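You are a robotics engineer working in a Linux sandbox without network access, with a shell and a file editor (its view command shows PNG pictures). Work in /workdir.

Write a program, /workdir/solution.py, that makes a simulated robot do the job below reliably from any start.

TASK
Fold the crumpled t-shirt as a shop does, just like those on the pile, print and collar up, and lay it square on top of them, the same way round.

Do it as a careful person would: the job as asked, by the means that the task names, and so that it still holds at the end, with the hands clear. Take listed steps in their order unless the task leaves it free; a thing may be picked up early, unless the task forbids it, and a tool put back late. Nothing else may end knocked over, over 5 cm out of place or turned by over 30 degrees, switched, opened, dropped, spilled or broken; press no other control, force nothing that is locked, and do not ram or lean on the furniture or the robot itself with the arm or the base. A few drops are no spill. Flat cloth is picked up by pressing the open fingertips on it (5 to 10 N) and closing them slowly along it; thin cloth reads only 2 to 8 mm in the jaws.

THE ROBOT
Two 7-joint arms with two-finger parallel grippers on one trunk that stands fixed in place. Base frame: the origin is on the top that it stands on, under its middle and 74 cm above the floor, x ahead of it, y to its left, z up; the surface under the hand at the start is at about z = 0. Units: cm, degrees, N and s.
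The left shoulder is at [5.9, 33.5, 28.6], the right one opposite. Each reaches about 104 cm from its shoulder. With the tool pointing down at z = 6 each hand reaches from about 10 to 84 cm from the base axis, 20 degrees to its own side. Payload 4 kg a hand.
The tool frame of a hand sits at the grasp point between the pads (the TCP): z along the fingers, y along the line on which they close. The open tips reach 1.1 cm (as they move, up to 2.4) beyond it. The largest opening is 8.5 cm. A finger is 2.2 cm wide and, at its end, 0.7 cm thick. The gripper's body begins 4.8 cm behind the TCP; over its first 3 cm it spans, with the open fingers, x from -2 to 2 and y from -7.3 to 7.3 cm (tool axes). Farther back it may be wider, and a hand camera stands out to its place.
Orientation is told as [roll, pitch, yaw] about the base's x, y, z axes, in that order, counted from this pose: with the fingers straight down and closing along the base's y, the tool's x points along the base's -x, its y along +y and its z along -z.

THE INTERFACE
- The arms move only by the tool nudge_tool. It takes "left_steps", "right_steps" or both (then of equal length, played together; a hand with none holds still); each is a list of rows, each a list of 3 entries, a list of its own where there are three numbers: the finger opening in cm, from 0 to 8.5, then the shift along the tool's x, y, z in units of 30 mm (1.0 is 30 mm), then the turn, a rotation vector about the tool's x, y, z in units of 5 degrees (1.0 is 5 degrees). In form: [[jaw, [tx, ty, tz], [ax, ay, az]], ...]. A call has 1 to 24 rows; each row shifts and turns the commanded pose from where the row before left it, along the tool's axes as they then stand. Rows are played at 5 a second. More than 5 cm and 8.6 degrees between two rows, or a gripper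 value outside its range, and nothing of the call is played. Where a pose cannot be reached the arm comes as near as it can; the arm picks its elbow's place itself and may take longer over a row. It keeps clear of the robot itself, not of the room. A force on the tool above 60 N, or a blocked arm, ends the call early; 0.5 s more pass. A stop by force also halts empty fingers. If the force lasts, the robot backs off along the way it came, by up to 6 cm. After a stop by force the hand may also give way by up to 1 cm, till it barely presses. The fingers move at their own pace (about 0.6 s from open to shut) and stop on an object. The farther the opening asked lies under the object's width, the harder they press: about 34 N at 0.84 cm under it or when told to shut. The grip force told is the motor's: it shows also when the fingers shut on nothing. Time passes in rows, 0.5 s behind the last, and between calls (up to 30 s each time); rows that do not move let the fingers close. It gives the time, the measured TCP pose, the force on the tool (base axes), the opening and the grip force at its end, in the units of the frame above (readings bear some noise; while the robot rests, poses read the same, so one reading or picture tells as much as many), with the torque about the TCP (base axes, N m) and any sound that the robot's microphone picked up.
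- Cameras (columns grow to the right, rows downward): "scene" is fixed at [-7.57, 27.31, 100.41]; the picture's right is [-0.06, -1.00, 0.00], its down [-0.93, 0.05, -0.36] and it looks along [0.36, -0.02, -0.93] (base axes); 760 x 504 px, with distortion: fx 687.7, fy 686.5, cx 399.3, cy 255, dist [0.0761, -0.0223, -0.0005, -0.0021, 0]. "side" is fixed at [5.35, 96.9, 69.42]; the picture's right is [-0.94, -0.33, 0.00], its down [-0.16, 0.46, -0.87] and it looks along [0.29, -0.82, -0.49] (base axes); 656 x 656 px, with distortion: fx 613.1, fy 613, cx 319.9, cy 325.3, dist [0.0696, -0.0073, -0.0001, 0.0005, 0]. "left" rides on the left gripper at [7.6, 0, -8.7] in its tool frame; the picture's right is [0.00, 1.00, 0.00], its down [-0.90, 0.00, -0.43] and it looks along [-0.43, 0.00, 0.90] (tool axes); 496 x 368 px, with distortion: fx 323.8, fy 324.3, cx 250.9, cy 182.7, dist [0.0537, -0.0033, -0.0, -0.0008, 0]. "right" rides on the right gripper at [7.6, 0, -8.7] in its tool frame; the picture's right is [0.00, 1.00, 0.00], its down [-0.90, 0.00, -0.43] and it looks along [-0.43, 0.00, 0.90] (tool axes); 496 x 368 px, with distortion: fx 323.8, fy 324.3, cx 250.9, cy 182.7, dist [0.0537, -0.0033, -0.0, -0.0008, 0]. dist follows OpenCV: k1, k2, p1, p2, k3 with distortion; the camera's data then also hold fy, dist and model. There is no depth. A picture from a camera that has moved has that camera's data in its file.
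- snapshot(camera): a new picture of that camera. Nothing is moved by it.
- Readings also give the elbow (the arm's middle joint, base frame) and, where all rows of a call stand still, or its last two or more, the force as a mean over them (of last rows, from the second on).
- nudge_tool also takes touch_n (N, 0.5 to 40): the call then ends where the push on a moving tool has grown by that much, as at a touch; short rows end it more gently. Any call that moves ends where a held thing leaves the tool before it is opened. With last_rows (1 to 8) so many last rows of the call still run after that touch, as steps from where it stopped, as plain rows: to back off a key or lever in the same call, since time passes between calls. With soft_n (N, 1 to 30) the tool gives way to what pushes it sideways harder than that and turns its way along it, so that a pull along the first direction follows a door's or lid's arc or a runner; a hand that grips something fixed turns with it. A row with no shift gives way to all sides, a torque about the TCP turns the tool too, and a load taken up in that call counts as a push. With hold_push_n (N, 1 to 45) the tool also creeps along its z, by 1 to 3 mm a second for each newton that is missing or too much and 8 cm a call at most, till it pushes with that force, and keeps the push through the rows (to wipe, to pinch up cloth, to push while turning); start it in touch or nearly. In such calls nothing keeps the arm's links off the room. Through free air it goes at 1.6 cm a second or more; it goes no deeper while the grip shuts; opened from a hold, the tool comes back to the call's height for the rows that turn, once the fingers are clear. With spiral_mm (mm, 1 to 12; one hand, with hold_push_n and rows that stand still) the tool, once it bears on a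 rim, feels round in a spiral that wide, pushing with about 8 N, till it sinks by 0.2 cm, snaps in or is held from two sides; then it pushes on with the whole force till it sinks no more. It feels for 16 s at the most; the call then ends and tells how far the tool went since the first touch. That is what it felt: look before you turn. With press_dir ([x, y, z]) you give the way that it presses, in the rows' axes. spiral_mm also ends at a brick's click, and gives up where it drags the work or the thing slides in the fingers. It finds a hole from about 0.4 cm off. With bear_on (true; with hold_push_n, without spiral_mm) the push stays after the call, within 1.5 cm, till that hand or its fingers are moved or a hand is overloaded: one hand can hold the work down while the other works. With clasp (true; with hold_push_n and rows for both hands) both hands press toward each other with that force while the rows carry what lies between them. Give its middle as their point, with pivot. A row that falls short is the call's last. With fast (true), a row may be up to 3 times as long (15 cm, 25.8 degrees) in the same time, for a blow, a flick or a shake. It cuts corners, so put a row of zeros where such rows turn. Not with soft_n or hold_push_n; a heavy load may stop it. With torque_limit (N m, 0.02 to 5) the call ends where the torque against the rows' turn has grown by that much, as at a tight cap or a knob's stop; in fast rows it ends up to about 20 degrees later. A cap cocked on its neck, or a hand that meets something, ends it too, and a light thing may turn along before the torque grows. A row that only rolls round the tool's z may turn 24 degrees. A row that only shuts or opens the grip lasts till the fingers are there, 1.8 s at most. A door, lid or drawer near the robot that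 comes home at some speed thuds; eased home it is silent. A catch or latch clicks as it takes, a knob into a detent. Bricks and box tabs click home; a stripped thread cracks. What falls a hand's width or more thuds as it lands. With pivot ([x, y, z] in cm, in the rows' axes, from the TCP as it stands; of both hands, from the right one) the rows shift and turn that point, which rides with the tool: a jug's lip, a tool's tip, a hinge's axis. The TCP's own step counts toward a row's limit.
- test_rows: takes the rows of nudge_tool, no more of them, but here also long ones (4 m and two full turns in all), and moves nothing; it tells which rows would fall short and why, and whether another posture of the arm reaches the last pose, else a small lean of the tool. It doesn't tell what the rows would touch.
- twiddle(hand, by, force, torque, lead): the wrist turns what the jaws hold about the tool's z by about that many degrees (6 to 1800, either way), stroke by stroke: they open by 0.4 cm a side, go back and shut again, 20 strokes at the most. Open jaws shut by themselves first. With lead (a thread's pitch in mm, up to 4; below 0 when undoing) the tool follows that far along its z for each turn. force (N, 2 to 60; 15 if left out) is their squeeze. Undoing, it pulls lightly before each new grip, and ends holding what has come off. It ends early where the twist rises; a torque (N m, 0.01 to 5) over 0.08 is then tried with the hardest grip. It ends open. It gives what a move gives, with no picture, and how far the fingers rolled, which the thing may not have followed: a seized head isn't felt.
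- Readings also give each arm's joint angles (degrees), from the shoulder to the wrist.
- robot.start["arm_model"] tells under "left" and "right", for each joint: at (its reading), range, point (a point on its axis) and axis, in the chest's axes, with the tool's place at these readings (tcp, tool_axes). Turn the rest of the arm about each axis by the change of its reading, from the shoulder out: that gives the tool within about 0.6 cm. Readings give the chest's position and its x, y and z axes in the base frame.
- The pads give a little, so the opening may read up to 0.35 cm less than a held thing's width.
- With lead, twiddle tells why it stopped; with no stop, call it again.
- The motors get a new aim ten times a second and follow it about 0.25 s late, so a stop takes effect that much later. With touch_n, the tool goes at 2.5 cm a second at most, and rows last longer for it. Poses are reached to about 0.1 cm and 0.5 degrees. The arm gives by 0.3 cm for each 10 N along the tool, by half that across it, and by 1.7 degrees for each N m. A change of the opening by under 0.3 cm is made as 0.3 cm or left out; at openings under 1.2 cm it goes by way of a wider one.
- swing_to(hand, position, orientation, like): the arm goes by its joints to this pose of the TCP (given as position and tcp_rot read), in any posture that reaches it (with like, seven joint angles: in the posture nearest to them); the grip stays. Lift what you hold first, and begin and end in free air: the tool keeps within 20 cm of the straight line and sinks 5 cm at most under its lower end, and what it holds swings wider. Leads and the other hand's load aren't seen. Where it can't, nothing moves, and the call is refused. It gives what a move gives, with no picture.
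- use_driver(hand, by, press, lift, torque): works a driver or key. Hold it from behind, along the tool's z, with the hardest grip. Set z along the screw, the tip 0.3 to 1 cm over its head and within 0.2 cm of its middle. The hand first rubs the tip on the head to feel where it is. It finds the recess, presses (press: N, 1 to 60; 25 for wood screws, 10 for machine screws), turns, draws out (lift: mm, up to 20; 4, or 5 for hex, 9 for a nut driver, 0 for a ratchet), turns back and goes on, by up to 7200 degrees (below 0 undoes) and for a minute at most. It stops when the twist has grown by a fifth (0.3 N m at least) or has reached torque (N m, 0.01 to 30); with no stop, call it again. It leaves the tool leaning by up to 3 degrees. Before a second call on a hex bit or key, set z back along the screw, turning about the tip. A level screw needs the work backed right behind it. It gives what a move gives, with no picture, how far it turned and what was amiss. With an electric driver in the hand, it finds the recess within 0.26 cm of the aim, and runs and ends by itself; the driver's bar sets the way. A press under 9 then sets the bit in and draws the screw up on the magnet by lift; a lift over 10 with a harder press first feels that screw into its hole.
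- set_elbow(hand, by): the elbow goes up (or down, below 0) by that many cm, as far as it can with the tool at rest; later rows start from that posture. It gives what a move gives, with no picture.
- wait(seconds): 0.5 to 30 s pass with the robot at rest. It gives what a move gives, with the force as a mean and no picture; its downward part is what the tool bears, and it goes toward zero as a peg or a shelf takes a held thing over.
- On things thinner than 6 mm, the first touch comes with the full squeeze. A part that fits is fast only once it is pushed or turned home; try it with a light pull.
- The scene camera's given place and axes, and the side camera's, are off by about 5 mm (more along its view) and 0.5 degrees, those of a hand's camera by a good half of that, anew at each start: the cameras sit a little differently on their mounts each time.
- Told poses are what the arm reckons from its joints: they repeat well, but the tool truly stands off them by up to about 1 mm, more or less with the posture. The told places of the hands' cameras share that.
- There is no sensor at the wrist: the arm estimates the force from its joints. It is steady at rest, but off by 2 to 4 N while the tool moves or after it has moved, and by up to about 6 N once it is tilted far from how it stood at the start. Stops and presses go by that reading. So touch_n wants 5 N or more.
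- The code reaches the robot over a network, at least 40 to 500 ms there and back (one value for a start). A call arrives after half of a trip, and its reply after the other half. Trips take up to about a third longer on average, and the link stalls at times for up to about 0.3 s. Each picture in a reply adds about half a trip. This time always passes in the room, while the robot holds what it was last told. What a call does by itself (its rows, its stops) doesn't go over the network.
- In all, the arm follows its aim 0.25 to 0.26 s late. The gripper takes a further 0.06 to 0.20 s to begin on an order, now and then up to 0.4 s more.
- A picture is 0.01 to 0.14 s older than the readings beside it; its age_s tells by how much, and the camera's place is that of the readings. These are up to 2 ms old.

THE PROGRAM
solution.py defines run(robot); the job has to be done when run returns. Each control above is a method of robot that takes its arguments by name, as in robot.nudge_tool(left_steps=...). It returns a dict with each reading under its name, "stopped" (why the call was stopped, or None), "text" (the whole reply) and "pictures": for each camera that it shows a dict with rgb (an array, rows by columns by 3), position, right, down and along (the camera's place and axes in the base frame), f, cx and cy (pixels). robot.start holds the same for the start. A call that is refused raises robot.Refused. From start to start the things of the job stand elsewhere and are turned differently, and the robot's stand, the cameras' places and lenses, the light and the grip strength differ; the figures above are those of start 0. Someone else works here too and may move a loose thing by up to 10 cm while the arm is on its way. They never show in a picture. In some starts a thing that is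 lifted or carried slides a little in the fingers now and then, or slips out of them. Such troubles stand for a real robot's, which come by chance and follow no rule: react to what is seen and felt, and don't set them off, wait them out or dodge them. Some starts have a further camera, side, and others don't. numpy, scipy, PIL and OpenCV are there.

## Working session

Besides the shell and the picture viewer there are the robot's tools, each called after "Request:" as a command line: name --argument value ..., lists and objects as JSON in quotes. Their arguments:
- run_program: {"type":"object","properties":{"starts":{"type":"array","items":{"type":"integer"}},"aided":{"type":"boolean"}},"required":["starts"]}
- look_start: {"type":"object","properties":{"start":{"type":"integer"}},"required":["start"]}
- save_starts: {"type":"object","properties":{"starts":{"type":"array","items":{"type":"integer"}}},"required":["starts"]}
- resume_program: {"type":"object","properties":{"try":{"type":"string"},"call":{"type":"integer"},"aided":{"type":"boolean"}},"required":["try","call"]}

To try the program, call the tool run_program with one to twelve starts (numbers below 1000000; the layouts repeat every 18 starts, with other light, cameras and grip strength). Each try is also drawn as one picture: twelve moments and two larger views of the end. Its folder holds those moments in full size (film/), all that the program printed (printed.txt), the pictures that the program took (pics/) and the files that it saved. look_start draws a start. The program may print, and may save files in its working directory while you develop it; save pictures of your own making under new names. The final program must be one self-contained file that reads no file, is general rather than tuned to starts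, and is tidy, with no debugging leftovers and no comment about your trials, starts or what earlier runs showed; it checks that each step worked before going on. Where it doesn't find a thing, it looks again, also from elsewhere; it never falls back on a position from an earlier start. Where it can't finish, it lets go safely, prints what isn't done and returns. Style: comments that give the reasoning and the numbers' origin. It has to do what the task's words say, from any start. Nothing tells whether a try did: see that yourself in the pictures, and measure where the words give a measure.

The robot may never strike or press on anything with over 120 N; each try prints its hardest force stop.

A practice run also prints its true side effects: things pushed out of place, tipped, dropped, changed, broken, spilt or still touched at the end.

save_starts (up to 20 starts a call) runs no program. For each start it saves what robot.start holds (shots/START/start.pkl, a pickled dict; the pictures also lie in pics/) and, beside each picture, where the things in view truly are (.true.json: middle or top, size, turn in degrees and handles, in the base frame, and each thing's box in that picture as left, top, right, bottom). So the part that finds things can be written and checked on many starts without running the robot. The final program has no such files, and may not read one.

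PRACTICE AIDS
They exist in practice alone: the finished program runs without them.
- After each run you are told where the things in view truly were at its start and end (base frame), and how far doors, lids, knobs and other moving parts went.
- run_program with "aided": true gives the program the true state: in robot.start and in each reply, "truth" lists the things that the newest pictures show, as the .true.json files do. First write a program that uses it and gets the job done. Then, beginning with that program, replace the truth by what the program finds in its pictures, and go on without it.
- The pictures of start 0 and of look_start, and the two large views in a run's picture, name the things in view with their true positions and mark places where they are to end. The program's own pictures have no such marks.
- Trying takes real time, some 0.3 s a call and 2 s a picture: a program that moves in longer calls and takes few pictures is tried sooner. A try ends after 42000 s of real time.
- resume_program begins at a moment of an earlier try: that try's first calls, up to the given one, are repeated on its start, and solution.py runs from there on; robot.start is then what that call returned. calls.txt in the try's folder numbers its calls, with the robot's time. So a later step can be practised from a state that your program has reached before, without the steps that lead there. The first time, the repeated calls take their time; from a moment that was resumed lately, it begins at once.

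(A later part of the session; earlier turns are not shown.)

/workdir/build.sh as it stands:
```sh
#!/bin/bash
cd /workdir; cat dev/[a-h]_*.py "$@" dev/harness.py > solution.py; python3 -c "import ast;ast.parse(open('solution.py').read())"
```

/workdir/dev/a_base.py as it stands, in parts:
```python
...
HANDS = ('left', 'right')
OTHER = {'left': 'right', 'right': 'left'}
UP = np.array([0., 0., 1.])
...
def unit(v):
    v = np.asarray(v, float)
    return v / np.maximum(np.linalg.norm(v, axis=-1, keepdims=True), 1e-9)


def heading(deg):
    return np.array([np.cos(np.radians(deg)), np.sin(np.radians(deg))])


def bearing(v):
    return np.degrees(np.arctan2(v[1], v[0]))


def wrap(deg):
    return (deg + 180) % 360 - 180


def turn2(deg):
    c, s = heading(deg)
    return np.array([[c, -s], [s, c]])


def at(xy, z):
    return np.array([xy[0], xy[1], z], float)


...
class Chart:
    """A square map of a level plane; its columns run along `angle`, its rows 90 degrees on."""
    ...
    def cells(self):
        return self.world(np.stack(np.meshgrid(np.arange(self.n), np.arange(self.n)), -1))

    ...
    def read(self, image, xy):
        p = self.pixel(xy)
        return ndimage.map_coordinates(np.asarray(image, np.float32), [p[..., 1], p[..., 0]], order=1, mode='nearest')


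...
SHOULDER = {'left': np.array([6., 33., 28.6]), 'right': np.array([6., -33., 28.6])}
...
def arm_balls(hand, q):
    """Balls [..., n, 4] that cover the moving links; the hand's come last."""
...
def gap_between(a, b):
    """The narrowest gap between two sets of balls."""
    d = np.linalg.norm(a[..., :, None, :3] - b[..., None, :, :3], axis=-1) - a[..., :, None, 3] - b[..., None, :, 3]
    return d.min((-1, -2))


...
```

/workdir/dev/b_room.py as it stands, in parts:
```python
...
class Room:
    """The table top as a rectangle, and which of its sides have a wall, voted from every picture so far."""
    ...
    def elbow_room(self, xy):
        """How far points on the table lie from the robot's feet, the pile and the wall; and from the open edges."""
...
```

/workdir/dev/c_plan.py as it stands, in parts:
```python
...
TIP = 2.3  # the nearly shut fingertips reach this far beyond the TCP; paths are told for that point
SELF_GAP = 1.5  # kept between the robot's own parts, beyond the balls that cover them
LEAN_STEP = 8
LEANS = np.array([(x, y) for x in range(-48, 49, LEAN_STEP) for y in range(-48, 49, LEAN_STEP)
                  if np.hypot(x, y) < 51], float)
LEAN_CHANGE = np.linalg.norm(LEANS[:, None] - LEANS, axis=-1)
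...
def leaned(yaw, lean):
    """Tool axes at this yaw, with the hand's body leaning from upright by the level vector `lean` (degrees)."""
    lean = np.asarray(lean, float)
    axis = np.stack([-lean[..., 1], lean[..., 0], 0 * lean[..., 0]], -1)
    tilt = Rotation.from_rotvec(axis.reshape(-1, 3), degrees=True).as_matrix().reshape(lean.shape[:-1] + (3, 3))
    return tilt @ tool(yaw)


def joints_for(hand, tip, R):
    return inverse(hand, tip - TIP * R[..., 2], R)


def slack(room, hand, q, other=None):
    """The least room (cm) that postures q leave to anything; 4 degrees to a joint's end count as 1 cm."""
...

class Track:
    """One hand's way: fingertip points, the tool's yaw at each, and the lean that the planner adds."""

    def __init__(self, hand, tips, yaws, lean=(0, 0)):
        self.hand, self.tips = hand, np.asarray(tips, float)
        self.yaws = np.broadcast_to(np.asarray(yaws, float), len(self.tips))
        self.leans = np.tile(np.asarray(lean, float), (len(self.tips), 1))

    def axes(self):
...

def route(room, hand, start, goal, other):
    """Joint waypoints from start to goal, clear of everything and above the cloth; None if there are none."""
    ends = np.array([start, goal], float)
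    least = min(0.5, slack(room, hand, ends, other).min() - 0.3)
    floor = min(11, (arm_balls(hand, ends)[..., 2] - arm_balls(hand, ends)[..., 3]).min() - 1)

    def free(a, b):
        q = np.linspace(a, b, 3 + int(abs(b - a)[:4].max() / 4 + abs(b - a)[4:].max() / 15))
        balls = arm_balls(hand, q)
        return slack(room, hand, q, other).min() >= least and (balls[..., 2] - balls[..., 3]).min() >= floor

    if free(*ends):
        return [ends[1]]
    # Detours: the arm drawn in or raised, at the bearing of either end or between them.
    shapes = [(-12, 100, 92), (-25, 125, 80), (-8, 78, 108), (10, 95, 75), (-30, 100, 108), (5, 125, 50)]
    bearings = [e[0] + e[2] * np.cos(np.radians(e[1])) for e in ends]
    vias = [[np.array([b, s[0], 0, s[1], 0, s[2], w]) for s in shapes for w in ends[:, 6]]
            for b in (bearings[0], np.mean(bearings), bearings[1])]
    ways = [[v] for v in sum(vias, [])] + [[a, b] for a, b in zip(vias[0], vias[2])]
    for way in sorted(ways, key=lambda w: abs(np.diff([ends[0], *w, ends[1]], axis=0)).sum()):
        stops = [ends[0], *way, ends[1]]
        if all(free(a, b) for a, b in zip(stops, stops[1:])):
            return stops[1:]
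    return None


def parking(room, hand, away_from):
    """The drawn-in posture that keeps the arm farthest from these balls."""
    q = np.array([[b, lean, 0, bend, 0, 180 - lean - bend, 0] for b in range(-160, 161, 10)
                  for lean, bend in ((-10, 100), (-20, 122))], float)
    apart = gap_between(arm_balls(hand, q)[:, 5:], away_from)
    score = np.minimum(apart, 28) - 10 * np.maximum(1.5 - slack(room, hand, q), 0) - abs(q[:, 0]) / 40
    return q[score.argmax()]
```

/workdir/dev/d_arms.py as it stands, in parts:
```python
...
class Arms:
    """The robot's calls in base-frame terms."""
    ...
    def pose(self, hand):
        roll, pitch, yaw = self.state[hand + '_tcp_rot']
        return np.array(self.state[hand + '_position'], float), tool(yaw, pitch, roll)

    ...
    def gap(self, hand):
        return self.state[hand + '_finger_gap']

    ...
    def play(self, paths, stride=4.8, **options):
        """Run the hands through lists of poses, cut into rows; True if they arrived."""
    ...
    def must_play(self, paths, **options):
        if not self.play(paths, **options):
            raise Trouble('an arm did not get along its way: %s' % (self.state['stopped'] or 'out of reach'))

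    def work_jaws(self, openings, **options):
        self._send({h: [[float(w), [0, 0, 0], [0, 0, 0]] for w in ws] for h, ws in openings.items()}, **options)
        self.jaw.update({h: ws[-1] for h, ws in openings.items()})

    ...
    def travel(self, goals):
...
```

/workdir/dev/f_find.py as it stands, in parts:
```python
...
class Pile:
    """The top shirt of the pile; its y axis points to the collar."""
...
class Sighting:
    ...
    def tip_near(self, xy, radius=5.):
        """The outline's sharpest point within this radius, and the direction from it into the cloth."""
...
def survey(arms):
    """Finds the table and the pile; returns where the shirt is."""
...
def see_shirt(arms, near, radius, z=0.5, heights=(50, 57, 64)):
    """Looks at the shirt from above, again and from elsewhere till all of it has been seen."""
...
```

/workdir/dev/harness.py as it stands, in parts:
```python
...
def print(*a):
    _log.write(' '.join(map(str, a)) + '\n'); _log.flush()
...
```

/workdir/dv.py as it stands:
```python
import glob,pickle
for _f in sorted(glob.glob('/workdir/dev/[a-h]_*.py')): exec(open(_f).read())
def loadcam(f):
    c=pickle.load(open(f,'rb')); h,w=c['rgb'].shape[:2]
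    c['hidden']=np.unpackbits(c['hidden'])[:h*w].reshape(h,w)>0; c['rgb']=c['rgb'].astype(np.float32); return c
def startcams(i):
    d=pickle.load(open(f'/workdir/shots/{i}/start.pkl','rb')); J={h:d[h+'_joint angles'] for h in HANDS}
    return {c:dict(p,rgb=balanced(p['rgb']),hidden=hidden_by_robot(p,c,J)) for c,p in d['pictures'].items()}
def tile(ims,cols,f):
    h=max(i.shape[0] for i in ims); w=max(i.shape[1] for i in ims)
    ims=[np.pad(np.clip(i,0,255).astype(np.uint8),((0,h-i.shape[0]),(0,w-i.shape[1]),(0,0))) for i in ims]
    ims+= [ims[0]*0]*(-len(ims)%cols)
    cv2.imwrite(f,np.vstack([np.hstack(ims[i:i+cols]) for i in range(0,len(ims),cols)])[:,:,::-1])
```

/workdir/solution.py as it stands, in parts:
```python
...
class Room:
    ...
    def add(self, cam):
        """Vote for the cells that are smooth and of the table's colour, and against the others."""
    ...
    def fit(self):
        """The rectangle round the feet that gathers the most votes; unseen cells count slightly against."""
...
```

```bash
cd /workdir && python3 - <<'E'
import re
s=open('dev/c_plan.py').read()
a=s.index('class Track:'); b=s.index('def route(')
new='''class Way:
    """How a pinched point is to be carried: the fingertips' points, and how far the cloth has turned at each.
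    The jaws close along the bearing `closing`, give or take `play`; `wish` are the leans that suit the cloth best."""

    def __init__(self, tips, turns, closing, play=30, wish=0.):
        self.tips, self.closing, self.play = np.asarray(tips, float), closing, play
        self.turns = np.broadcast_to(np.asarray(turns, float), len(self.tips))
        self.wish = np.broadcast_to(wish, (len(self.tips), 2))

    def holds(self, room, hand):
        """The ways for this hand to pinch, best first: (cost, yaw, lean). Both fingertips must meet the
        table together, so the hand may lean only about the line on which they close."""
        off, side, pitch = np.array(list(itertools.product(np.linspace(-self.play, self.play, 1 + 2 * (self.play // 15)),
                                                           (90, -90), range(-40, 41, 8)))).T
        yaw = self.closing + side + off
        lean = heading(yaw).T * pitch[:, None]
        R = leaned(yaw, lean)
        room_left = np.minimum(*(slack(room, hand, joints_for(hand, self.tips[0] + z * UP, R)) for z in (0, APPROACH)))
        # The last joint is at mid range with the camera outward; it must not run into its end on the way.
        azimuth = np.unwrap(bearing((self.tips - SHOULDER[hand]).T), period=360)
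        wound = abs(wrap(yaw - azimuth[0] - 180)[:, None] + self.turns - azimuth + azimuth[0]).max(1)
        cost = (((lean - self.wish[0]) ** 2).sum(1) / 600 + (off / 40) ** 2 + np.maximum(1.5 - room_left, 0) ** 2
                + (np.maximum(wound - 110, 0) / 30) ** 2)
        return [(cost[i], yaw[i], lean[i]) for i in np.argsort(cost) if room_left[i] > 0 and wound[i] < 160]


class Track:
    """A way with a hand on it: the tool's yaw and lean at each point."""

    def __init__(self, hand, way, yaw, lean):
        self.hand, self.tips, self.wish, self.yaws = hand, way.tips.copy(), way.wish, yaw + way.turns
        self.leans = np.tile(lean, (len(self.tips), 1))

    def axes(self):
        return leaned(self.yaws, self.leans)

    def joints(self):
        return joints_for(self.hand, self.tips, self.axes())

    def balls(self):
        return arm_balls(self.hand, np.nan_to_num(self.joints()))

    def poses(self):
        return [(tip - TIP * R[:, 2], R) for tip, R in zip(self.tips, self.axes())]

    def choose_leans(self, room, other):
        """Lean as little as reach and clearance allow: a shortest path over a grid of leans."""
        R = leaned(self.yaws[:, None], np.broadcast_to(LEANS, (len(self.tips),) + LEANS.shape))
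        room_left = slack(room, self.hand, joints_for(self.hand, self.tips[:, None], R), other[:, None])
        cost = ((LEANS - self.wish[:, None]) ** 2).sum(-1) / 900 + 3 * np.maximum(1.2 - room_left, 0) ** 2 + 30 * (room_left < 0)
        change = np.where(LEAN_CHANGE < 2.3 * LEAN_STEP, (LEAN_CHANGE / 14) ** 2, 1e4)
        total, back = (np.linalg.norm(LEANS - self.leans[0], axis=-1) / 8) ** 2 + cost[1], []
        for row in cost[2:]:
            ways = total[:, None] + change
            back.append(ways.argmin(0))
            total = ways.min(0) + row
        nodes = [int(total.argmin())]
        for step in back[::-1]:
            nodes.append(step[nodes[-1]])
        self.leans[1:] = LEANS[nodes[::-1]]


class Carry:
    """Tracks that are played together, with the resting posture of a hand that has none."""

    def __init__(self, room, tracks):
        self.room, self.tracks, self.rest = room, tracks, {}
        for t in tracks:
            t.choose_leans(room, np.full((len(t.tips), 1, 4), (0, 0, -99, 1)))
        if len(tracks) == 1:
            idle, t = OTHER[tracks[0].hand], tracks[0]
            cloth = np.array([[x, y, z, 8] for x, y, top in t.tips for z in (0, top / 2)])
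            self.rest[idle] = parking(room, idle, np.vstack([t.balls()[::2, 5::2].reshape(-1, 4), cloth]))
        for t in (tracks + tracks[::-1][1:]):
            if self.least_slack() > 1.2:
                break
            t.choose_leans(room, self.beside(t))
        self.slack = self.least_slack()
        self.strain = sum(((t.leans - t.wish)[[0, -1]] ** 2).sum() / 600 + ((t.leans - t.wish) ** 2).sum(1).mean() / 900
                          for t in tracks) + max(1.2 - self.slack, 0) ** 2

    def beside(self, track):
        other = OTHER[track.hand]
        if other in self.rest:
            return np.tile(arm_balls(other, self.rest[other]), (len(track.tips), 1, 1))
        return next(t.balls() for t in self.tracks if t.hand == other)

    def least_slack(self):
        # A jump of a wrist joint means that it would have to turn through its end.
        return min(-20 if abs(np.diff(t.joints(), axis=0)).max() > 100 else
                   slack(self.room, t.hand, t.joints(), self.beside(t)).min() for t in self.tracks)

    def approach(self):
        """The postures from which the hands go down to pinch."""
        return {**self.rest, **{t.hand: joints_for(t.hand, t.tips[0] + APPROACH * UP, t.axes()[0]) for t in self.tracks}}

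    def paths(self, first, end=None):
        return {t.hand: t.poses()[first:end] for t in self.tracks}


def plan_carry(room, ways, orders=None, tries=3):
    """The best Carry along these ways (one or two), or None."""
    options = []
    for hands in orders or itertools.permutations(HANDS, len(ways)):
        holds = [way.holds(room, hand)[:14] for hand, way in zip(hands, ways)]
        if not all(holds):
            continue
        balls = [np.array([arm_balls(hand, joints_for(hand, way.tips[0], leaned(yaw, lean))) for _, yaw, lean in some])
                 for hand, way, some in zip(hands, ways, holds)]
        apart = gap_between(balls[0][:, None], balls[1]) - SELF_GAP if len(ways) > 1 else np.full(len(holds[0]), 9.)
        for pick in np.argwhere(apart > 0):
            chosen = [some[i] for some, i in zip(holds, pick)]
            options.append((sum(c[0] for c in chosen) + max(1.5 - apart[tuple(pick)], 0) ** 2, hands, chosen))
    best, tried = None, []
    for _, hands, chosen in sorted(options, key=lambda o: o[0]):
        yaws = np.array([c[1] for c in chosen])
        if any(hands == h and abs(wrap(yaws - y)).max() < 40 for h, y in tried):
            continue
        tried.append((hands, yaws))
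        carry = Carry(room, [Track(h, way, yaw, lean) for h, way, (_, yaw, lean) in zip(hands, ways, chosen)])
        if carry.slack > 0 and (best is None or carry.strain < best.strain):
            best = carry
        if len(tried) >= tries or (best and best.strain < 1.5):
            break
    return best


'''
s=s[:a]+new+s[b:]
s=s.replace("LEAN_STEP = 8\n","APPROACH = 11  # the height from which the fingertips go straight down\nLEAN_STEP = 8\n")
open('dev/c_plan.py','w').write(s)
E
cat > dev/g_cloth.py <<'E'


# ---------------------------------------------------------------- handling cloth

def pinch(arms, carry, opening=3.5):
    """Brings the hands to the start of their tracks and pinches the cloth there; True if all hold some."""
    hands = [t.hand for t in carry.tracks]
    arms.travel(carry.approach())
    arms.jaw.update({h: opening for h in hands})
    # Aimed half a centimetre over the cloth; the press itself finds it.
    arms.must_play({h: [(p + 2.5 * UP, R), (p + 0.4 * UP, R)] for h, [(p, R)] in carry.paths(0, 1).items()})
    arms.work_jaws({h: [opening] * 2 + list(np.linspace(opening, 0, 5)[1:]) + [0] for h in hands}, hold_push_n=7)
    return holding(arms, hands)


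def holding(arms, hands):
    return all(arms.gap(h) > 0.12 for h in hands)


def let_go(arms, hands, away=(0, 0), opening=3.):
    """Opens a little, so that the fingers do not shove the cloth, and draws them up and away."""
    arms.work_jaws({h: [opening / 2, opening, opening] for h in hands})
    paths = {}
    for h in hands:
        p, R = arms.pose(h)
        paths[h] = [(p + at(away, 2), R), (p + at(away, max(2, APPROACH + TIP - p[2])), R)]
    arms.play(paths)
    arms.jaw.update({h: 8.5 for h in hands})
    arms.work_jaws({h: [8.5] for h in hands})


class Lay:
    """Lifting the shirt by one or two points till it hangs, and laying it out by drawing it over the table.
    The lay's own frame has x along the held edge, y toward where the hands go, and its origin where they end."""
    DRAG = 7  # the shirt's far end is drawn this far over the table, which pulls out its folds
    TOP = 8  # index of the point at which the shirt hangs and is stretched

    def __init__(self, grips, span, depth, width, heap_centre, inward=None, closing=0, lean=0):
        self.points, self.into = (np.array([g[k] for g in grips]) for k in (0, 1))
        self.span, self.depth, self.width, self.heap_centre = span, depth, width, heap_centre
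        self.inward, self.closing, self.lean = inward, closing, lean
        self.two = len(grips) == 2
        # The part that the face now seen has to the held line: laying toward it turns the shirt over.
        self.line = bearing(self.points[-1] - self.points[0]) if self.two else bearing(-self.into[0]) - 90

    def footprint(self):
        x, y = np.meshgrid(np.linspace(-.5, .5, 9) * self.width, np.linspace(-self.depth, 1, 9))
        return np.stack([x, y], -1).reshape(-1, 2)

    def ways(self, end, toward, side):
        """`side` is 1 if the first point ends on the left of the direction `toward`, else -1."""
        n, count = heading(toward), len(self.points)
        turn = wrap(toward - 90 * side - self.line)
        middle, apart = self.points.mean(0), np.linalg.norm(self.points[-1] - self.points[0])
        height, top = self.depth + 3, end - n * (self.depth + self.DRAG)
        over = middle + 0.5 * (self.heap_centre - middle) + 0.15 * (top - middle)
        loose = np.clip(apart, 20, 0.8 * self.span) if self.two else 0
        # Columns: the middle of the held edge, its height, the hands' distance, the part of the turn made.
        keys = np.array([[*middle, 0.5, apart, 0], [*(0.85 * middle + 0.15 * over), 7, 0.9 * apart + 0.1 * loose, 0],
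                         [*over, 0.8 * height, loose, 0.25], [*top, height, loose, 1], [*top, height, self.span, 1],
                         [*end, 1.5, self.span, 1]])
        steps = np.array([0, 1, 4, 7, self.TOP, 14])
        rows = np.array([np.interp(np.arange(steps[-1] + 1), steps, column) for column in keys.T]).T
        along = heading(self.line + turn * rows[:, 4]).T * rows[:, 3:4] / 2
        wish = np.interp(np.arange(len(rows)), (self.TOP + 1, len(rows) - 2), (0, self.lean))[:, None] * n
        ways = []
        for i, (sign, into) in enumerate(zip((-1, 1), self.into)):
            twist = 0
            if self.two and self.inward:
                twist = wrap(toward + 180 - sign * side * self.inward[i] - bearing(into) - turn)
            turns = turn * rows[:, 4] + twist * np.minimum(np.arange(len(rows)) / 5, 1)
            ways.append(Way(np.c_[rows[:, :2] + sign * along, rows[:, 2]], turns, bearing(into) + self.closing, wish=wish))
        return ways

    def plan(self, room, sides=(1, -1), merit=None):
        """Tries the placements with the most room and the least turning first."""
        ends = np.array([(x, y) for x in range(-60, 91, 4) for y in range(-90, 91, 4)], float)
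        ends = ends[np.min(room.elbow_room(ends), 0) > 2]
        ease, options = Ease(room), []
        for toward in room.angle + np.arange(0, 360, 15):
            n, axes = heading(toward), turn2(toward - 90)
            blocked, edge = room.elbow_room(ends[:, None] + self.footprint() @ axes.T)
            start = room.elbow_room(ends[:, None] + np.array([(x * self.width, -self.depth - self.DRAG) for x in (-.4, -.2, 0, .2, .4)]) @ axes.T)[0]
            cost = (np.maximum(4 - blocked, 0) ** 2).sum(1) / 12 + (np.maximum(3 - edge, 0) ** 2).sum(1) / 40 \\
                + (np.maximum(1 - start, 0) ** 2).sum(1) / 20
            half = heading(toward + 90) * self.span / 2
            for side, hands in itertools.product(sides if self.two else (1,), itertools.permutations(HANDS, len(self.points))):
                total = cost + (wrap(toward - 90 * side - self.line) / 150) ** 2
                for hand, sign, point in zip(hands, (side, -side), self.points):
                    total = total + ease.low(hand, ends + sign * half) + ease.low(hand, point) \\
                        + ease.high(hand, ends + sign * half - n * (self.depth + self.DRAG))
                if self.two:
                    # The left hand stays to the left, as seen from the robot.
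                    for line, where in ((self.line, self.points.mean(0)), (toward - 90 * side, ends - n * self.depth / 2)):
                        crossed = abs(wrap(line + (90 if hands[0] == 'left' else -90)))
                        total = total + (max(crossed - 45, 0) / 35) ** 2
                if merit:
                    total = total + merit(ends, toward, ease)
                options += [(total[i], i, toward, side, hands) for i in np.argsort(total)[:12]]
        best, tried = None, []
        for cost, i, toward, side, hands in sorted(options):
            if any((side, hands) == o[2:] and np.linalg.norm(ends[i] - o[0]) + abs(wrap(toward - o[1])) / 3 < 9 for o in tried):
                continue
            if len(tried) >= 40 or (best and (cost + 1 > best[0] or len(tried) > 14)):
                break
            tried.append((ends[i], toward, side, hands))
            ways = self.ways(ends[i], toward, side)
            curtain = np.linspace(ways[0].tips, ways[-1].tips, 9)[:, 2:]
            if gap_between(np.c_[curtain.reshape(-1, 3)[:, :2], np.full((curtain[..., 0].size, 2), (0, 0))],
                           np.array([(0, 0, 0, 5), (6, 33, 0, 7), (6, -33, 0, 7)])) < 0:
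                continue
            carry = plan_carry(room, ways, [hands], tries=2)
            if carry and (best is None or cost + carry.strain / 2 < best[0]):
                best = cost + carry.strain / 2, carry, ends[i], toward, side
        if best:
            self.cost, self.carry, self.end, self.toward, self.side = best
        return best is not None

    def perform(self, arms, opening=3.5):
        """True if the shirt was held all the way."""
        carry, hands = self.carry, [t.hand for t in self.carry.tracks]
        if not pinch(arms, carry, opening):
            let_go(arms, hands)
            return False
        arms.must_play(carry.paths(1, self.TOP))
        if self.two and holding(arms, hands):
            # Apart till the edge is taut; the stop comes 0.25 s late, and that much is given back.
            arms.play(carry.paths(self.TOP, self.TOP + 1), stride=1.5, touch_n=6)
            apart = arms.tip(hands[1]) - arms.tip(hands[0])
            self.held = np.linalg.norm(apart) - (2 if arms.state['stopped'] else 0)
            for t, sign in zip(carry.tracks, (1, -1)):
                t.tips[self.TOP:] += sign * unit(apart) * (self.span - self.held) / 2
        held = holding(arms, hands)
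        arms.must_play(carry.paths(self.TOP), stride=4)
        held = held and holding(arms, hands)
        let_go(arms, hands, heading(self.toward))
        return held


class Ease:
    """Maps of how far a hand must lean to work at a place: on the table, and at the height of a hanging shirt."""

    def __init__(self, room):
        self.chart, self.maps = Chart((10, 0), 100, 0.25), {}
        xy = self.chart.cells()
        for hand, z in itertools.product(HANDS, (1, 45)):
            out = unit(xy - SHOULDER[hand][:2])
            cost = np.full(xy.shape[:2], 20.)
            for lean in (0, -15, 15, -30, 30, -45):
                R = leaned(bearing(np.moveaxis(out, -1, 0)) + (180 if lean <= 0 else 90), out * lean)
                room_left = slack(room, hand, joints_for(hand, np.dstack([xy, np.full(cost.shape, z)]), R))
                cost = np.minimum(cost, (lean / (25 if z < 9 else 45)) ** 2 + np.maximum(2 - room_left, 0) ** 2)
            self.maps[hand, z] = cost

    def low(self, hand, xy):
        return self.chart.read(self.maps[hand, 1], np.atleast_2d(xy))

    def high(self, hand, xy):
        return self.chart.read(self.maps[hand, 45], np.atleast_2d(xy))
E
sed -i 's/ \\\\$/ \\/' dev/g_cloth.py
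cat > dev/x2.py <<'E'
def tr(robot): return [t for t in robot.truth if 'neck' in t][0]
def report(robot, shirt, tag):
    t = tr(robot); c = np.array(t['own_corners'])
    print('SEE', tag, 'area %.0f blue %.0f' % (shirt.area, shirt.blue.sum() / 16), 'open', t['lies_open'], t['own_corners'], t['neck'], 'top', t['top_z'],
          'd', np.round([np.linalg.norm(c[i] - c[j]) for i, j in itertools.combinations(range(4), 2)], 1).tolist())
def grip_at(shirt, xy, inset=2.8, radius=4):
    tip, into = shirt.tip_near(xy, radius)
    return tip + inset * into, into
def run(robot):
    k = int(round(sum(robot.start['left_joint angles']) * 10 + robot.start['pictures']['scene']['f'] * 100)) % 6
    room = Room(); arms = Arms(robot, room)
    near = survey(arms)
    shirt = see_shirt(arms, near, 20, z=1.5); report(robot, shirt, 0)
    closing = 0 if k % 2 else 90
    print('VARIANT', k, 'closing', closing)
    far = shirt.outline[np.linalg.norm(shirt.outline - shirt.centre, axis=1).argmax()]
    lay = Lay([grip_at(shirt, far)], 0, 43, 24, shirt.centre, closing=closing)
    t0 = _time.time(); print('plan', lay.plan(room), lay.cost, lay.end, lay.toward, 'strain', lay.carry.strain, lay.carry.slack, _time.time() - t0)
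    print('held', lay.perform(arms))
    shirt = see_shirt(arms, lay.end - heading(lay.toward) * 21, 27); report(robot, shirt, 1)
    s = shirt.outline @ heading(lay.toward)
    lay = Lay([grip_at(shirt, shirt.outline[s.argmax()]), grip_at(shirt, shirt.outline[s.argmin()])], 56, 40, 50, shirt.centre, inward=(60, 60), closing=closing)
    for step in range(2, 6):
        t0 = _time.time(); print('plan', lay.plan(room), lay.cost, lay.end, lay.toward, lay.side, 'strain', lay.carry.strain, lay.carry.slack, _time.time() - t0)
        print('held', lay.perform(arms), getattr(lay, 'held', None))
        shirt = see_shirt(arms, lay.end - heading(lay.toward) * 19, 31); report(robot, shirt, step)
        c = np.array(tr(robot)['own_corners'])[:, :2]
        shown = [np.linalg.norm(shirt.outline - p, axis=1).min() < 2.5 for p in c]
        orders = [[(2, 3), (0, 1), (0, 2), (1, 3), (0, 3), (1, 2)], [(0, 1), (2, 3), (0, 2), (1, 3), (0, 3), (1, 2)], [(0, 2), (1, 3), (0, 3), (1, 2), (2, 3), (0, 1)]]
        order = orders[(k // 2 + step) % 3]
        i, j = ([p for p in order if shown[p[0]] and shown[p[1]] and np.linalg.norm(c[p[0]] - c[p[1]]) > 15] + order)[0]
        print('PAIR', i, j, shown)
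        lay = Lay([grip_at(shirt, c[i], radius=2), grip_at(shirt, c[j], radius=2)], 56, 42, 50, shirt.centre, inward=(45, 45), closing=closing)
E
./build.sh dev/x2.py && time python3 fake.py 12 2>&1 | tail -30
```

```text
   #1 swing_to {'hand': 'left', 'like': [51.0, -26.0, 0.0, 98.0, -20.0, 73.0, 41.0]} t=0.0 real=2 
   #2 snapshot {'camera': 'left'} t=None real=2 
   #3 swing_to {'hand': 'right', 'like': [22.0, 9.0, 0.0, 63.0, -31.0, 104.0, 92.0]} t=0.0 real=3 
   #4 snapshot {'camera': 'right'} t=None real=3 
   #5 swing_to {'hand': 'left', 'like': [47.0, -22.0, 0.0, 97.0, 8.0, 88.0, -49.0]} t=0.0 real=3 
   #6 snapshot {'camera': 'left'} t=None real=3 
   #7 swing_to {'hand': 'right', 'like': [92.0, -24.0, 0.0, 101.0, 25.0, 102.0, -86.0]} t=0.0 real=4 
   #8 snapshot {'camera': 'right'} t=None real=4 
Traceback (most recent call last):
  File "<string>", line 1114, in run
  File "<string>", line 1057, in run
  File "<string>", line 885, in see_shirt
Trouble: the shirt was not found

Traceback (most recent call last):
  File "<string>", line 1114, in run
  File "<string>", line 1057, in run
  File "<string>", line 885, in see_shirt
Trouble: the shirt was not found

== 12
real	0m5.204s
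user	0m4.793s
sys	0m0.447s
```

```bash
cd /workdir && cat >> dv.py <<'E'
import json,time
def truth_of(s):
    T={}
    for f in sorted(glob.glob(f'/workdir/shots/{s}/pics/*.true.json')):
        for t in json.load(open(f))['things']: T[tuple(t['centre'])]=t
    return list(T.values())
def room_of(s):
    import os
    f=f'/tmp/room{s}.pkl'
    room=Room()
    if os.path.exists(f): room.__dict__.update(pickle.load(open(f,'rb')))
    else:
        for c in list(startcams(s).values())+[loadcam(f) for f in sorted(glob.glob(f'/workdir/runs/007_start{s}/cam*.pkl'))]: room.add(c); room.fit()
        pickle.dump({k:v for k,v in room.__dict__.items() if k!='chart'},open(f,'wb'))
    T=truth_of(s); P=[t for t in T if 'folded' in t['name']]
    t=max(P,key=lambda t:t['centre'][2]) if P else dict(centre=[.9,52.1],yaw=74)
    room.pile=Pile(np.array(t['centre'][:2])-2.25*heading(t['yaw']+90),t['yaw']+90,6.2)
    return room,[t for t in T if 'neck' in t][0]
class Draw:
    def __init__(s,room,title=''):
        s.im=np.full((450,450,3),255,np.uint8); s.poly(room.corners,(150,150,150)); s.poly(room.pile.box(0),(0,150,150))
        s.line([room.pile.centre,room.pile.centre+11*heading(room.pile.collar)],(0,150,150))
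        for p in((6,33),(6,-33),(0,0)): cv2.circle(s.im,tuple(s.px(p)),12,(0,0,0),1)
        n,o=room.sides[room.back]; t=np.array([-n[1],n[0]]); s.line([n*(o+2)-t*90,n*(o+2)+t*90],(150,80,0))
        cv2.putText(s.im,title,(3,14),0,.45,(0,0,0),1)
    def px(s,p): p=np.asarray(p,float); return np.stack([225-p[...,1]*2.5,270-p[...,0]*2.5],-1).astype(np.int32)
    def poly(s,p,c): cv2.polylines(s.im,[s.px(np.asarray(p)[:,:2])],True,c,1)
    def line(s,p,c): cv2.polylines(s.im,[s.px(np.asarray(p)[:,:2])],False,c,1)
    def carry(s,c):
        for t in c.tracks:
            col=(255,0,0) if t.hand=='left' else (0,0,255); s.line(t.tips,col); cv2.circle(s.im,tuple(s.px(t.tips[0,:2])),3,col,-1)
E
cat > t_l1.py <<'E'
from dv import *
ims=[]
for s in (0,1,2,4,6,8,12,13,14):
    room,sh=room_of(s); c=np.array(sh['centre'][:2]); far=np.array(sh['own_corners'][3][:2]); into=unit(c-far)
    t0=time.time(); lay=Lay([(far,into)],0,43,24,c); ok=lay.plan(room); d=Draw(room,str(s))
    print(s,ok,'%.1fs'%(time.time()-t0),*( (round(lay.cost,1),lay.end,lay.toward,round(lay.carry.strain,1),round(lay.carry.slack,1)) if ok else ()))
    if ok:
        d.carry(lay.carry); n=heading(lay.toward)
        t0=time.time(); l2=Lay([(lay.end,-n),(lay.end-38*n,n)],56,40,50,lay.end-20*n,inward=(60,60)); ok=l2.plan(room)
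        print('    ',ok,'%.1fs'%(time.time()-t0),*( (round(l2.cost,1),l2.end,l2.toward,round(l2.carry.strain,1),round(l2.carry.slack,1)) if ok else ()))
        if ok: d.carry(l2.carry); d.poly(l2.end+l2.footprint()[[0,8,80,72]]@turn2(l2.toward-90).T,(0,180,0))
    ims.append(d.im)
tile(ims,3,'view/a.png')
E
python3 t_l1.py
```

```text
0 True 1.8s 0.4 [44. 30.] 315.0 0.1 1.5
     False 2.6s
1 True 1.8s 0.1 [ 56. -14.] 344.5 0.0 1.5
     False 1.8s
2 True 1.7s 0.0 [ 44. -26.] 285.0 0.0 1.5
     True 2.6s 24.9 [ 8. 10.] 165.0 5.5 0.2
4 True 1.8s 0.1 [ 36. -22.] 270.0 0.0 1.5
     False 1.8s
6 True 1.8s 0.0 [44.  2.] 286.0 0.0 1.5
     True 2.6s 27.7 [ 8. 10.] 166.0 5.0 0.7
8 True 1.9s 6.3 [36. 10.] 45.5 1.5 0.2
     False 1.7s
12 True 1.9s 0.0 [48. 14.] 300.0 0.0 1.5
     True 2.6s 23.8 [ 8. 10.] 165.0 4.9 0.7
13 True 1.9s 0.4 [ 52. -18.] 315.0 0.1 0.8
     False 1.8s
14 True 2.1s 19.0 [ 20. -22.] 270.0 3.1 0.8
     False 1.7s
```

View /workdir/view/a.png

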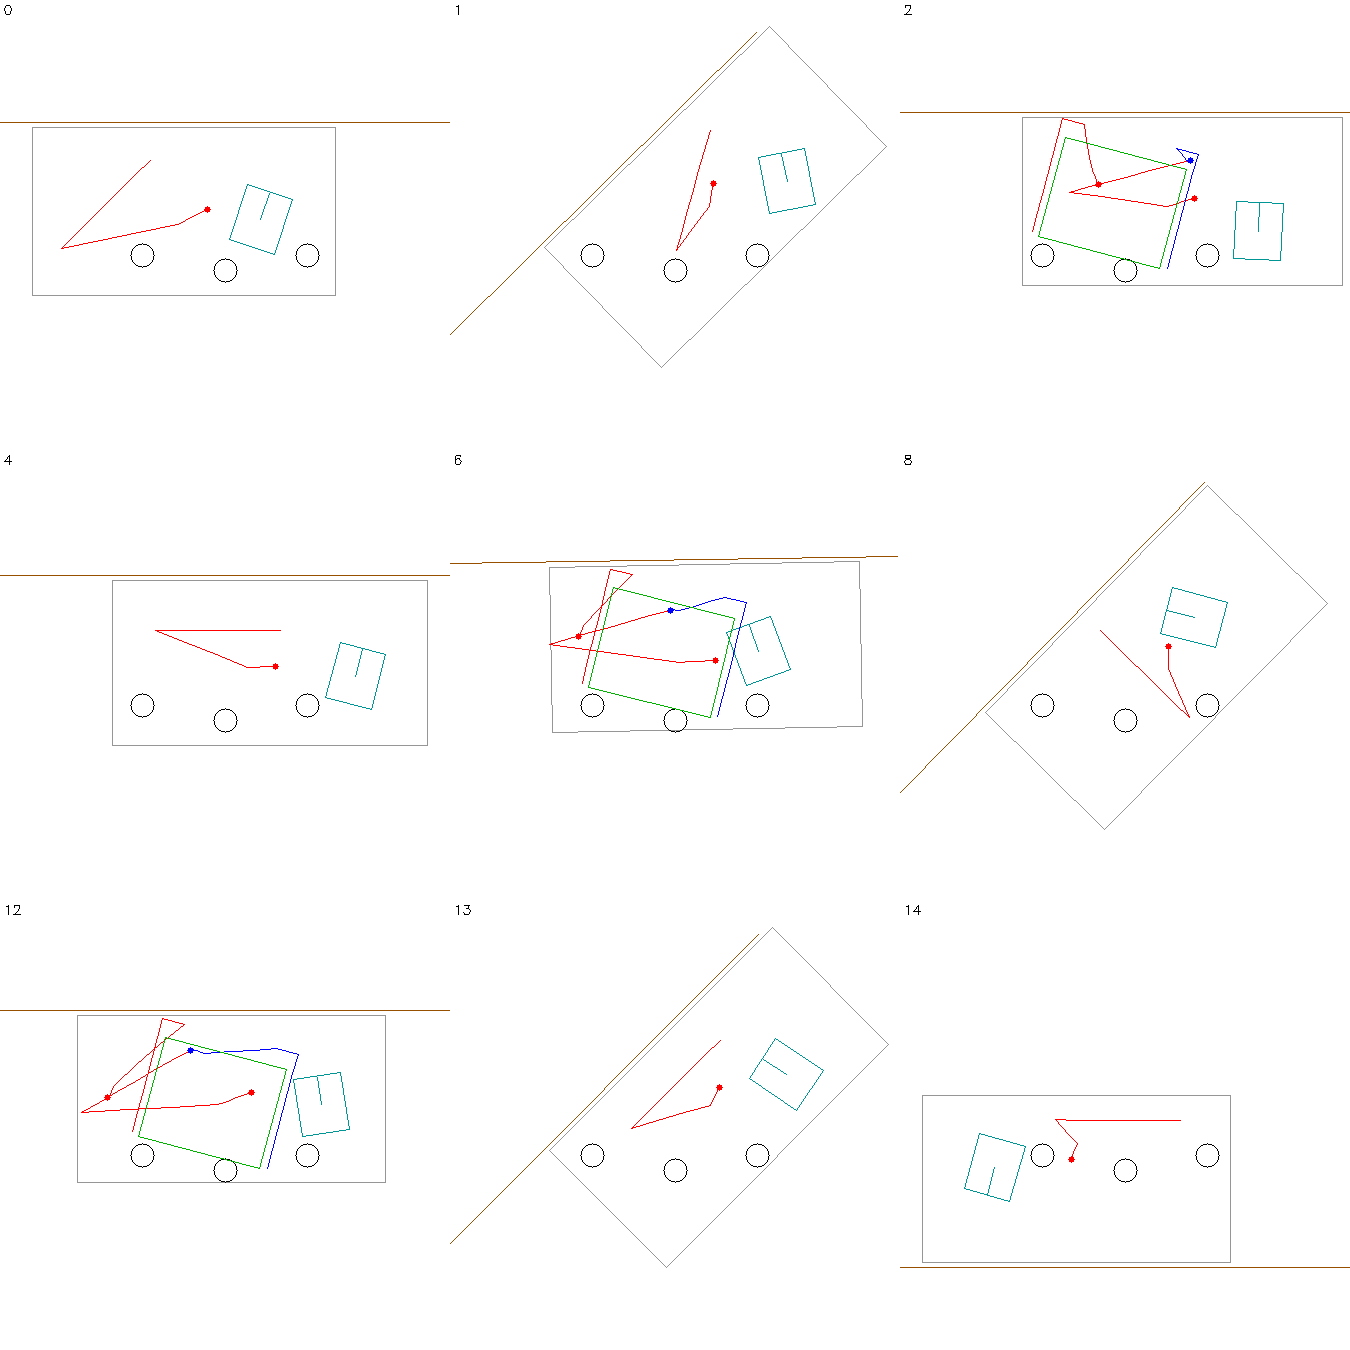

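```bash
cd /workdir && grep -h "truth" runs/00[456]_start*/log.txt | sed "s/.*own_corners//" | awk '!s[$0]++' | tail -32 | cut -c1-200; ls runs/006_start12/pics | tail
```

```text
': [[37.6, 19.5, 2.2], [28.9, 1.6, 0.3], [31.5, 7.0, 0.1], [36.1, 30.7, 18.5]], 'lies_open': 0.23, 'neck': [31.2, 30.1, 0.2]}
': [[37.6, 19.5, 2.2], [28.9, 1.6, 0.3], [31.5, 7.0, 0.1], [36.1, 30.7, 18.6]], 'lies_open': 0.23, 'neck': [31.2, 30.1, 0.3]}
': [[37.6, 19.5, 2.2], [28.9, 1.6, 0.3], [31.5, 7.0, 0.1], [36.1, 30.7, 18.6]], 'lies_open': 0.23, 'neck': [31.2, 30.1, 0.2]}
': [[37.6, 19.5, 2.1], [28.8, 1.6, 0.2], [31.5, 7.1, 0.1], [36.1, 30.7, 18.6]], 'lies_open': 0.23, 'neck': [31.3, 30.1, 0.3]}
': [[37.6, 19.4, 2.1], [28.7, 1.7, 0.2], [31.4, 7.4, 0.1], [36.1, 30.7, 18.6]], 'lies_open': 0.23, 'neck': [31.2, 30.1, 0.3]}
': [[37.5, 19.1, 2.2], [29.5, 1.8, 0.3], [31.4, 7.3, 0.1], [36.1, 30.7, 18.6]], 'lies_open': 0.23, 'neck': [30.8, 29.9, 0.3]}
': [[39.2, 3.1, 34.3], [34.4, -9.1, 35.2], [35.7, -0.5, 16.1], [34.8, 32.0, 41.6]], 'lies_open': 0.19, 'neck': [32.1, 22.8, 24.8]}
': [[39.3, 3.8, 34.7], [34.2, -8.8, 35.2], [35.1, 0.4, 16.1], [34.8, 33.2, 41.6]], 'lies_open': 0.19, 'neck': [31.2, 23.2, 25.3]}
': [[39.3, 4.5, 35.1], [34.0, -8.4, 35.1], [34.5, 1.4, 16.3], [34.8, 34.5, 41.6]], 'lies_open': 0.2, 'neck': [31.1, 23.8, 25.8]}
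': [[39.2, 4.7, 35.3], [33.8, -8.1, 35.1], [34.0, 2.0, 16.5], [34.8, 35.0, 41.7]], 'lies_open': 0.2, 'neck': [31.4, 24.2, 26.2]}
': [[39.2, 4.8, 35.3], [33.8, -7.9, 35.1], [34.0, 2.3, 16.5], [35.1, 35.2, 41.8]], 'lies_open': 0.2, 'neck': [31.7, 24.4, 26.4]}
': [[39.0, 3.1, 33.3], [34.9, -9.3, 36.0], [37.0, -1.6, 15.7], [34.9, 30.2, 41.5]], 'lies_open': 0.18, 'neck': [33.1, 22.6, 23.3]}
': [[32.7, 0.5, 0.6], [26.4, -12.1, 1.1], [49.9, -1.6, 0.4], [26.4, 28.4, 6.0]], 'lies_open': 0.51, 'neck': [39.1, 22.0, 0.2]}
': [[32.4, 0.6, 0.5], [27.7, -12.2, 0.5], [49.9, -1.6, 0.4], [27.7, 25.3, 3.0]], 'lies_open': 0.55, 'neck': [39.1, 22.1, 0.2]}
031_right.json
031_right.png
032_scene.json
032_scene.png
```

```bash
cd /workdir && cat > t_l2.py <<'E'
from dv import *
room,sh=room_of(12)
e=Ease(room)
np.set_printoptions(linewidth=250,precision=1,suppress=True)
ys=np.arange(56,-41,-6)
for z in (1,45):
    print('z',z,'   ',ys)
    for x in range(60,0,-4):
        print('%3d'%x,' '.join('%4.1f'%v for v in e.chart.read(e.maps['left',z],np.c_[np.full(len(ys),x),ys])))
print(room.walls, room.corners)
E
python3 t_l2.py
```

```text
z 1     [ 56  50  44  38  32  26  20  14   8   2  -4 -10 -16 -22 -28 -34 -40]
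 60 20.0 20.0 20.0 20.0 20.0 20.0 20.0 20.0 20.0 20.0 20.0 13.9  8.1  7.8  8.4  9.9  9.5
 56  4.5  5.3  5.9  6.4  6.5  6.3  5.7  5.1  4.3  3.5  2.8  2.2  1.7  1.3  1.2  1.4  5.1
 52  0.9  1.7  2.5  3.1  3.2  2.9  2.2  1.4  0.7  0.2  0.0  0.0  0.0  0.4  0.4  1.4  1.5
 48  0.0  0.0  0.0  0.0  0.0  0.0  0.0  0.0  0.0  0.0  0.0  0.0  0.0  0.0  0.4  0.4  1.4
 44  0.0  0.0  0.0  0.0  0.0  0.0  0.0  0.0  0.0  0.0  0.0  0.0  0.0  0.0  0.2  0.9  5.2
 40  0.0  0.0  0.0  0.1  0.2  0.0  0.0  0.0  0.0  0.0  0.0  0.0  0.0  0.0  2.0  6.4 10.7
 36  0.0  0.1  0.4  0.4  0.4  0.4  0.4  0.0  0.0  0.0  0.0  0.0  0.0  0.0  6.3 10.6 10.6
 32  0.2  0.4  0.4  0.4  0.4  0.4  0.4  0.4  0.0  0.0  0.0  0.0  0.0  0.0  5.5 10.2 10.6
 28  0.4  0.4  0.4  0.4  0.4  0.4  0.4  0.4  0.2  0.0  0.0  0.0  0.0  0.0  5.3 10.2 10.6
 24  0.4  0.4  0.5  1.6  1.6  1.2  0.4  0.4  0.4  0.0  0.0  0.0  0.0  0.0  5.0 10.2 10.6
 20  0.4  0.4  1.5  1.6  1.6  1.6  1.0  0.4  0.4  0.2  0.0  0.0  0.0  0.0  3.0 10.2 10.4
 16  0.4  0.9  1.6  2.7  3.9  1.9  1.6  0.4  1.4  1.4  0.2  0.0  0.0  0.6 12.7 20.0 18.2
 12  0.4  1.6  2.4 12.5 20.0  5.6  1.6  0.8  9.9 12.3  1.7  0.0  1.5  5.2 20.0 20.0 20.0
  8  0.5  1.7  3.6 20.0 20.0 16.2  2.2  3.5 18.7 20.0 16.9  2.0  2.3 20.0 20.0 20.0 20.0
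  4  0.5  1.7  3.6 20.0 20.0 16.2 11.3 17.5 18.7 20.0 20.0  4.3  2.3 20.0 20.0 20.0 20.0
z 45     [ 56  50  44  38  32  26  20  14   8   2  -4 -10 -16 -22 -28 -34 -40]
 60  1.0  1.0  1.0  1.0  1.0  1.0  1.0  1.0  1.0  1.0  1.2  1.4  1.7  2.3  3.3 20.0 20.0
 56  0.4  0.4  0.4  0.4  0.4  0.4  0.4  0.4  0.4  0.4  0.4  0.4  0.4  1.0  1.0  4.6 20.0
 52  0.1  0.1  0.1  0.1  0.1  0.1  0.1  0.1  0.1  0.1  0.1  0.4  0.4  0.5  1.0  1.0 18.4
 48  0.1  0.1  0.1  0.1  0.1  0.1  0.1  0.1  0.1  0.1  0.1  0.1  0.4  0.4  1.0  1.0 10.5
 44  0.1  0.1  0.1  0.1  0.1  0.1  0.1  0.1  0.1  0.1  0.1  0.1  0.3  0.4  0.7  1.0  4.9
 40  0.1  0.1  0.0  0.0  0.0  0.0  0.0  0.1  0.1  0.1  0.1  0.1  0.3  0.4  0.5  1.0  1.0
 36  0.1  0.0  0.0  0.0  0.0  0.0  0.0  0.0  0.1  0.1  0.1  0.1  0.1  0.4  0.4  1.0  1.0
 32  0.0  0.0  0.0  0.0  0.0  0.0  0.0  0.0  0.0  0.1  0.1  0.1  0.1  0.3  0.4  0.7  1.0
 28  0.0  0.0  0.0  0.1  0.1  0.1  0.0  0.0  0.0  0.1  0.1  0.1  0.1  0.1  0.4  0.4  1.0
 24  0.0  0.0  0.1  0.1  0.1  0.1  0.1  0.0  0.0  0.0  0.1  0.1  0.1  0.1  0.4  0.4  1.0
 20  0.0  0.1  0.1  0.1  0.1  0.1  0.1  0.1  0.0  0.0  0.1  0.1  0.1  0.1  0.3  0.4  1.0
 16  0.0  0.1  0.1  0.1  0.1  0.1  0.1  0.1  0.0  0.0  0.1  0.1  0.1  0.1  0.3  0.4  0.8
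 12  0.1  0.1  0.3  7.0  8.9  0.2  0.1  0.1  0.0  0.0  0.1  0.1  0.1  0.1  0.3  0.4  0.7
  8  0.1  0.1  0.2 10.4 14.9  7.7  0.1  0.1  0.0  0.0  0.1  0.1  0.1  0.1  0.3  0.4  0.7
  4  0.1  0.1  0.2 10.4 14.9  7.7  0.1  0.1  0.1  0.1  0.4  0.4  0.6  0.1  0.3  0.4  0.7
[(array([1., 0.]), np.float64(63.0)), (array([ 0., -1.]), np.float64(79.0)), (array([-0.,  1.]), np.float64(74.0))] [[ -5. -64.]
 [ 62. -64.]
 [ 62.  59.]
 [ -5.  59.]]
```

```bash
cd /workdir && python3 - <<'E'
s=open('dev/g_cloth.py').read()
s=s.replace('''            for lean in (0, -15, 15, -30, 30, -45):
                R = leaned(bearing(np.moveaxis(out, -1, 0)) + (180 if lean <= 0 else 90), out * lean)''','''            for lean, side in itertools.product((0, -15, 15, -30, 30, -45), (60, 180, 300)):
                R = leaned(bearing(np.moveaxis(out, -1, 0)) + side, out * lean)''')
s=s.replace("DRAG = 7 ","DRAG = 5 ")
open('dev/g_cloth.py','w').write(s)
E
sed -i 's/56,40,50/48,33,42/; s/(0,1,2,4,6,8,12,13,14)/(0,1,2,3,4,5,6,8,9,12,13,14)/; s/tile(ims,3/tile(ims,4/' t_l1.py; python3 t_l1.py
```

```text
0 True 4.9s 0.4 [44. 30.] 315.0 0.1 1.5
     True 5.0s 3.3 [16. 42.] 180.0 1.1 1.4
1 True 5.0s 0.1 [ 52. -18.] 329.5 0.0 1.5
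     True 5.3s 6.7 [40.  6.] 59.5 1.5 0.9
2 True 4.9s 0.0 [ 44. -26.] 285.0 0.0 1.5
     True 5.2s 0.4 [ 52. -18.] 0.0 0.2 1.9
3 True 4.7s 0.0 [48. 14.] 300.0 0.0 1.5
     True 5.4s 0.6 [52. 38.] 0.0 0.1 1.8
4 True 5.3s 0.0 [ 40. -26.] 285.0 0.0 1.4
     True 5.3s 4.5 [48. -2.] 0.0 0.4 0.9
5 True 5.1s 0.1 [52. -6.] 329.0 0.0 1.6
     True 4.0s 1.2 [52. 38.] -1.0 0.7 0.4
6 True 3.8s 0.0 [44.  2.] 286.0 0.0 1.5
     True 3.9s 0.7 [52. 26.] 1.0 0.3 2.5
8 True 3.8s 2.1 [ 16. -22.] 255.5 0.9 0.4
     False 5.5s
9 True 4.8s 0.0 [ 52. -18.] 330.0 0.0 1.5
     True 5.0s 0.8 [52. 18.] 0.0 0.0 1.5
12 True 5.0s 0.0 [48. 14.] 300.0 0.0 1.5
     True 4.9s 0.6 [52. 22.] 0.0 0.1 1.3
13 True 3.9s 0.1 [ 52. -18.] 330.0 0.0 1.5
     True 4.2s 16.7 [44.  2.] 45.0 0.3 1.0
14 True 4.5s 6.2 [20. 22.] 90.0 1.0 0.5
     False 4.8s
```

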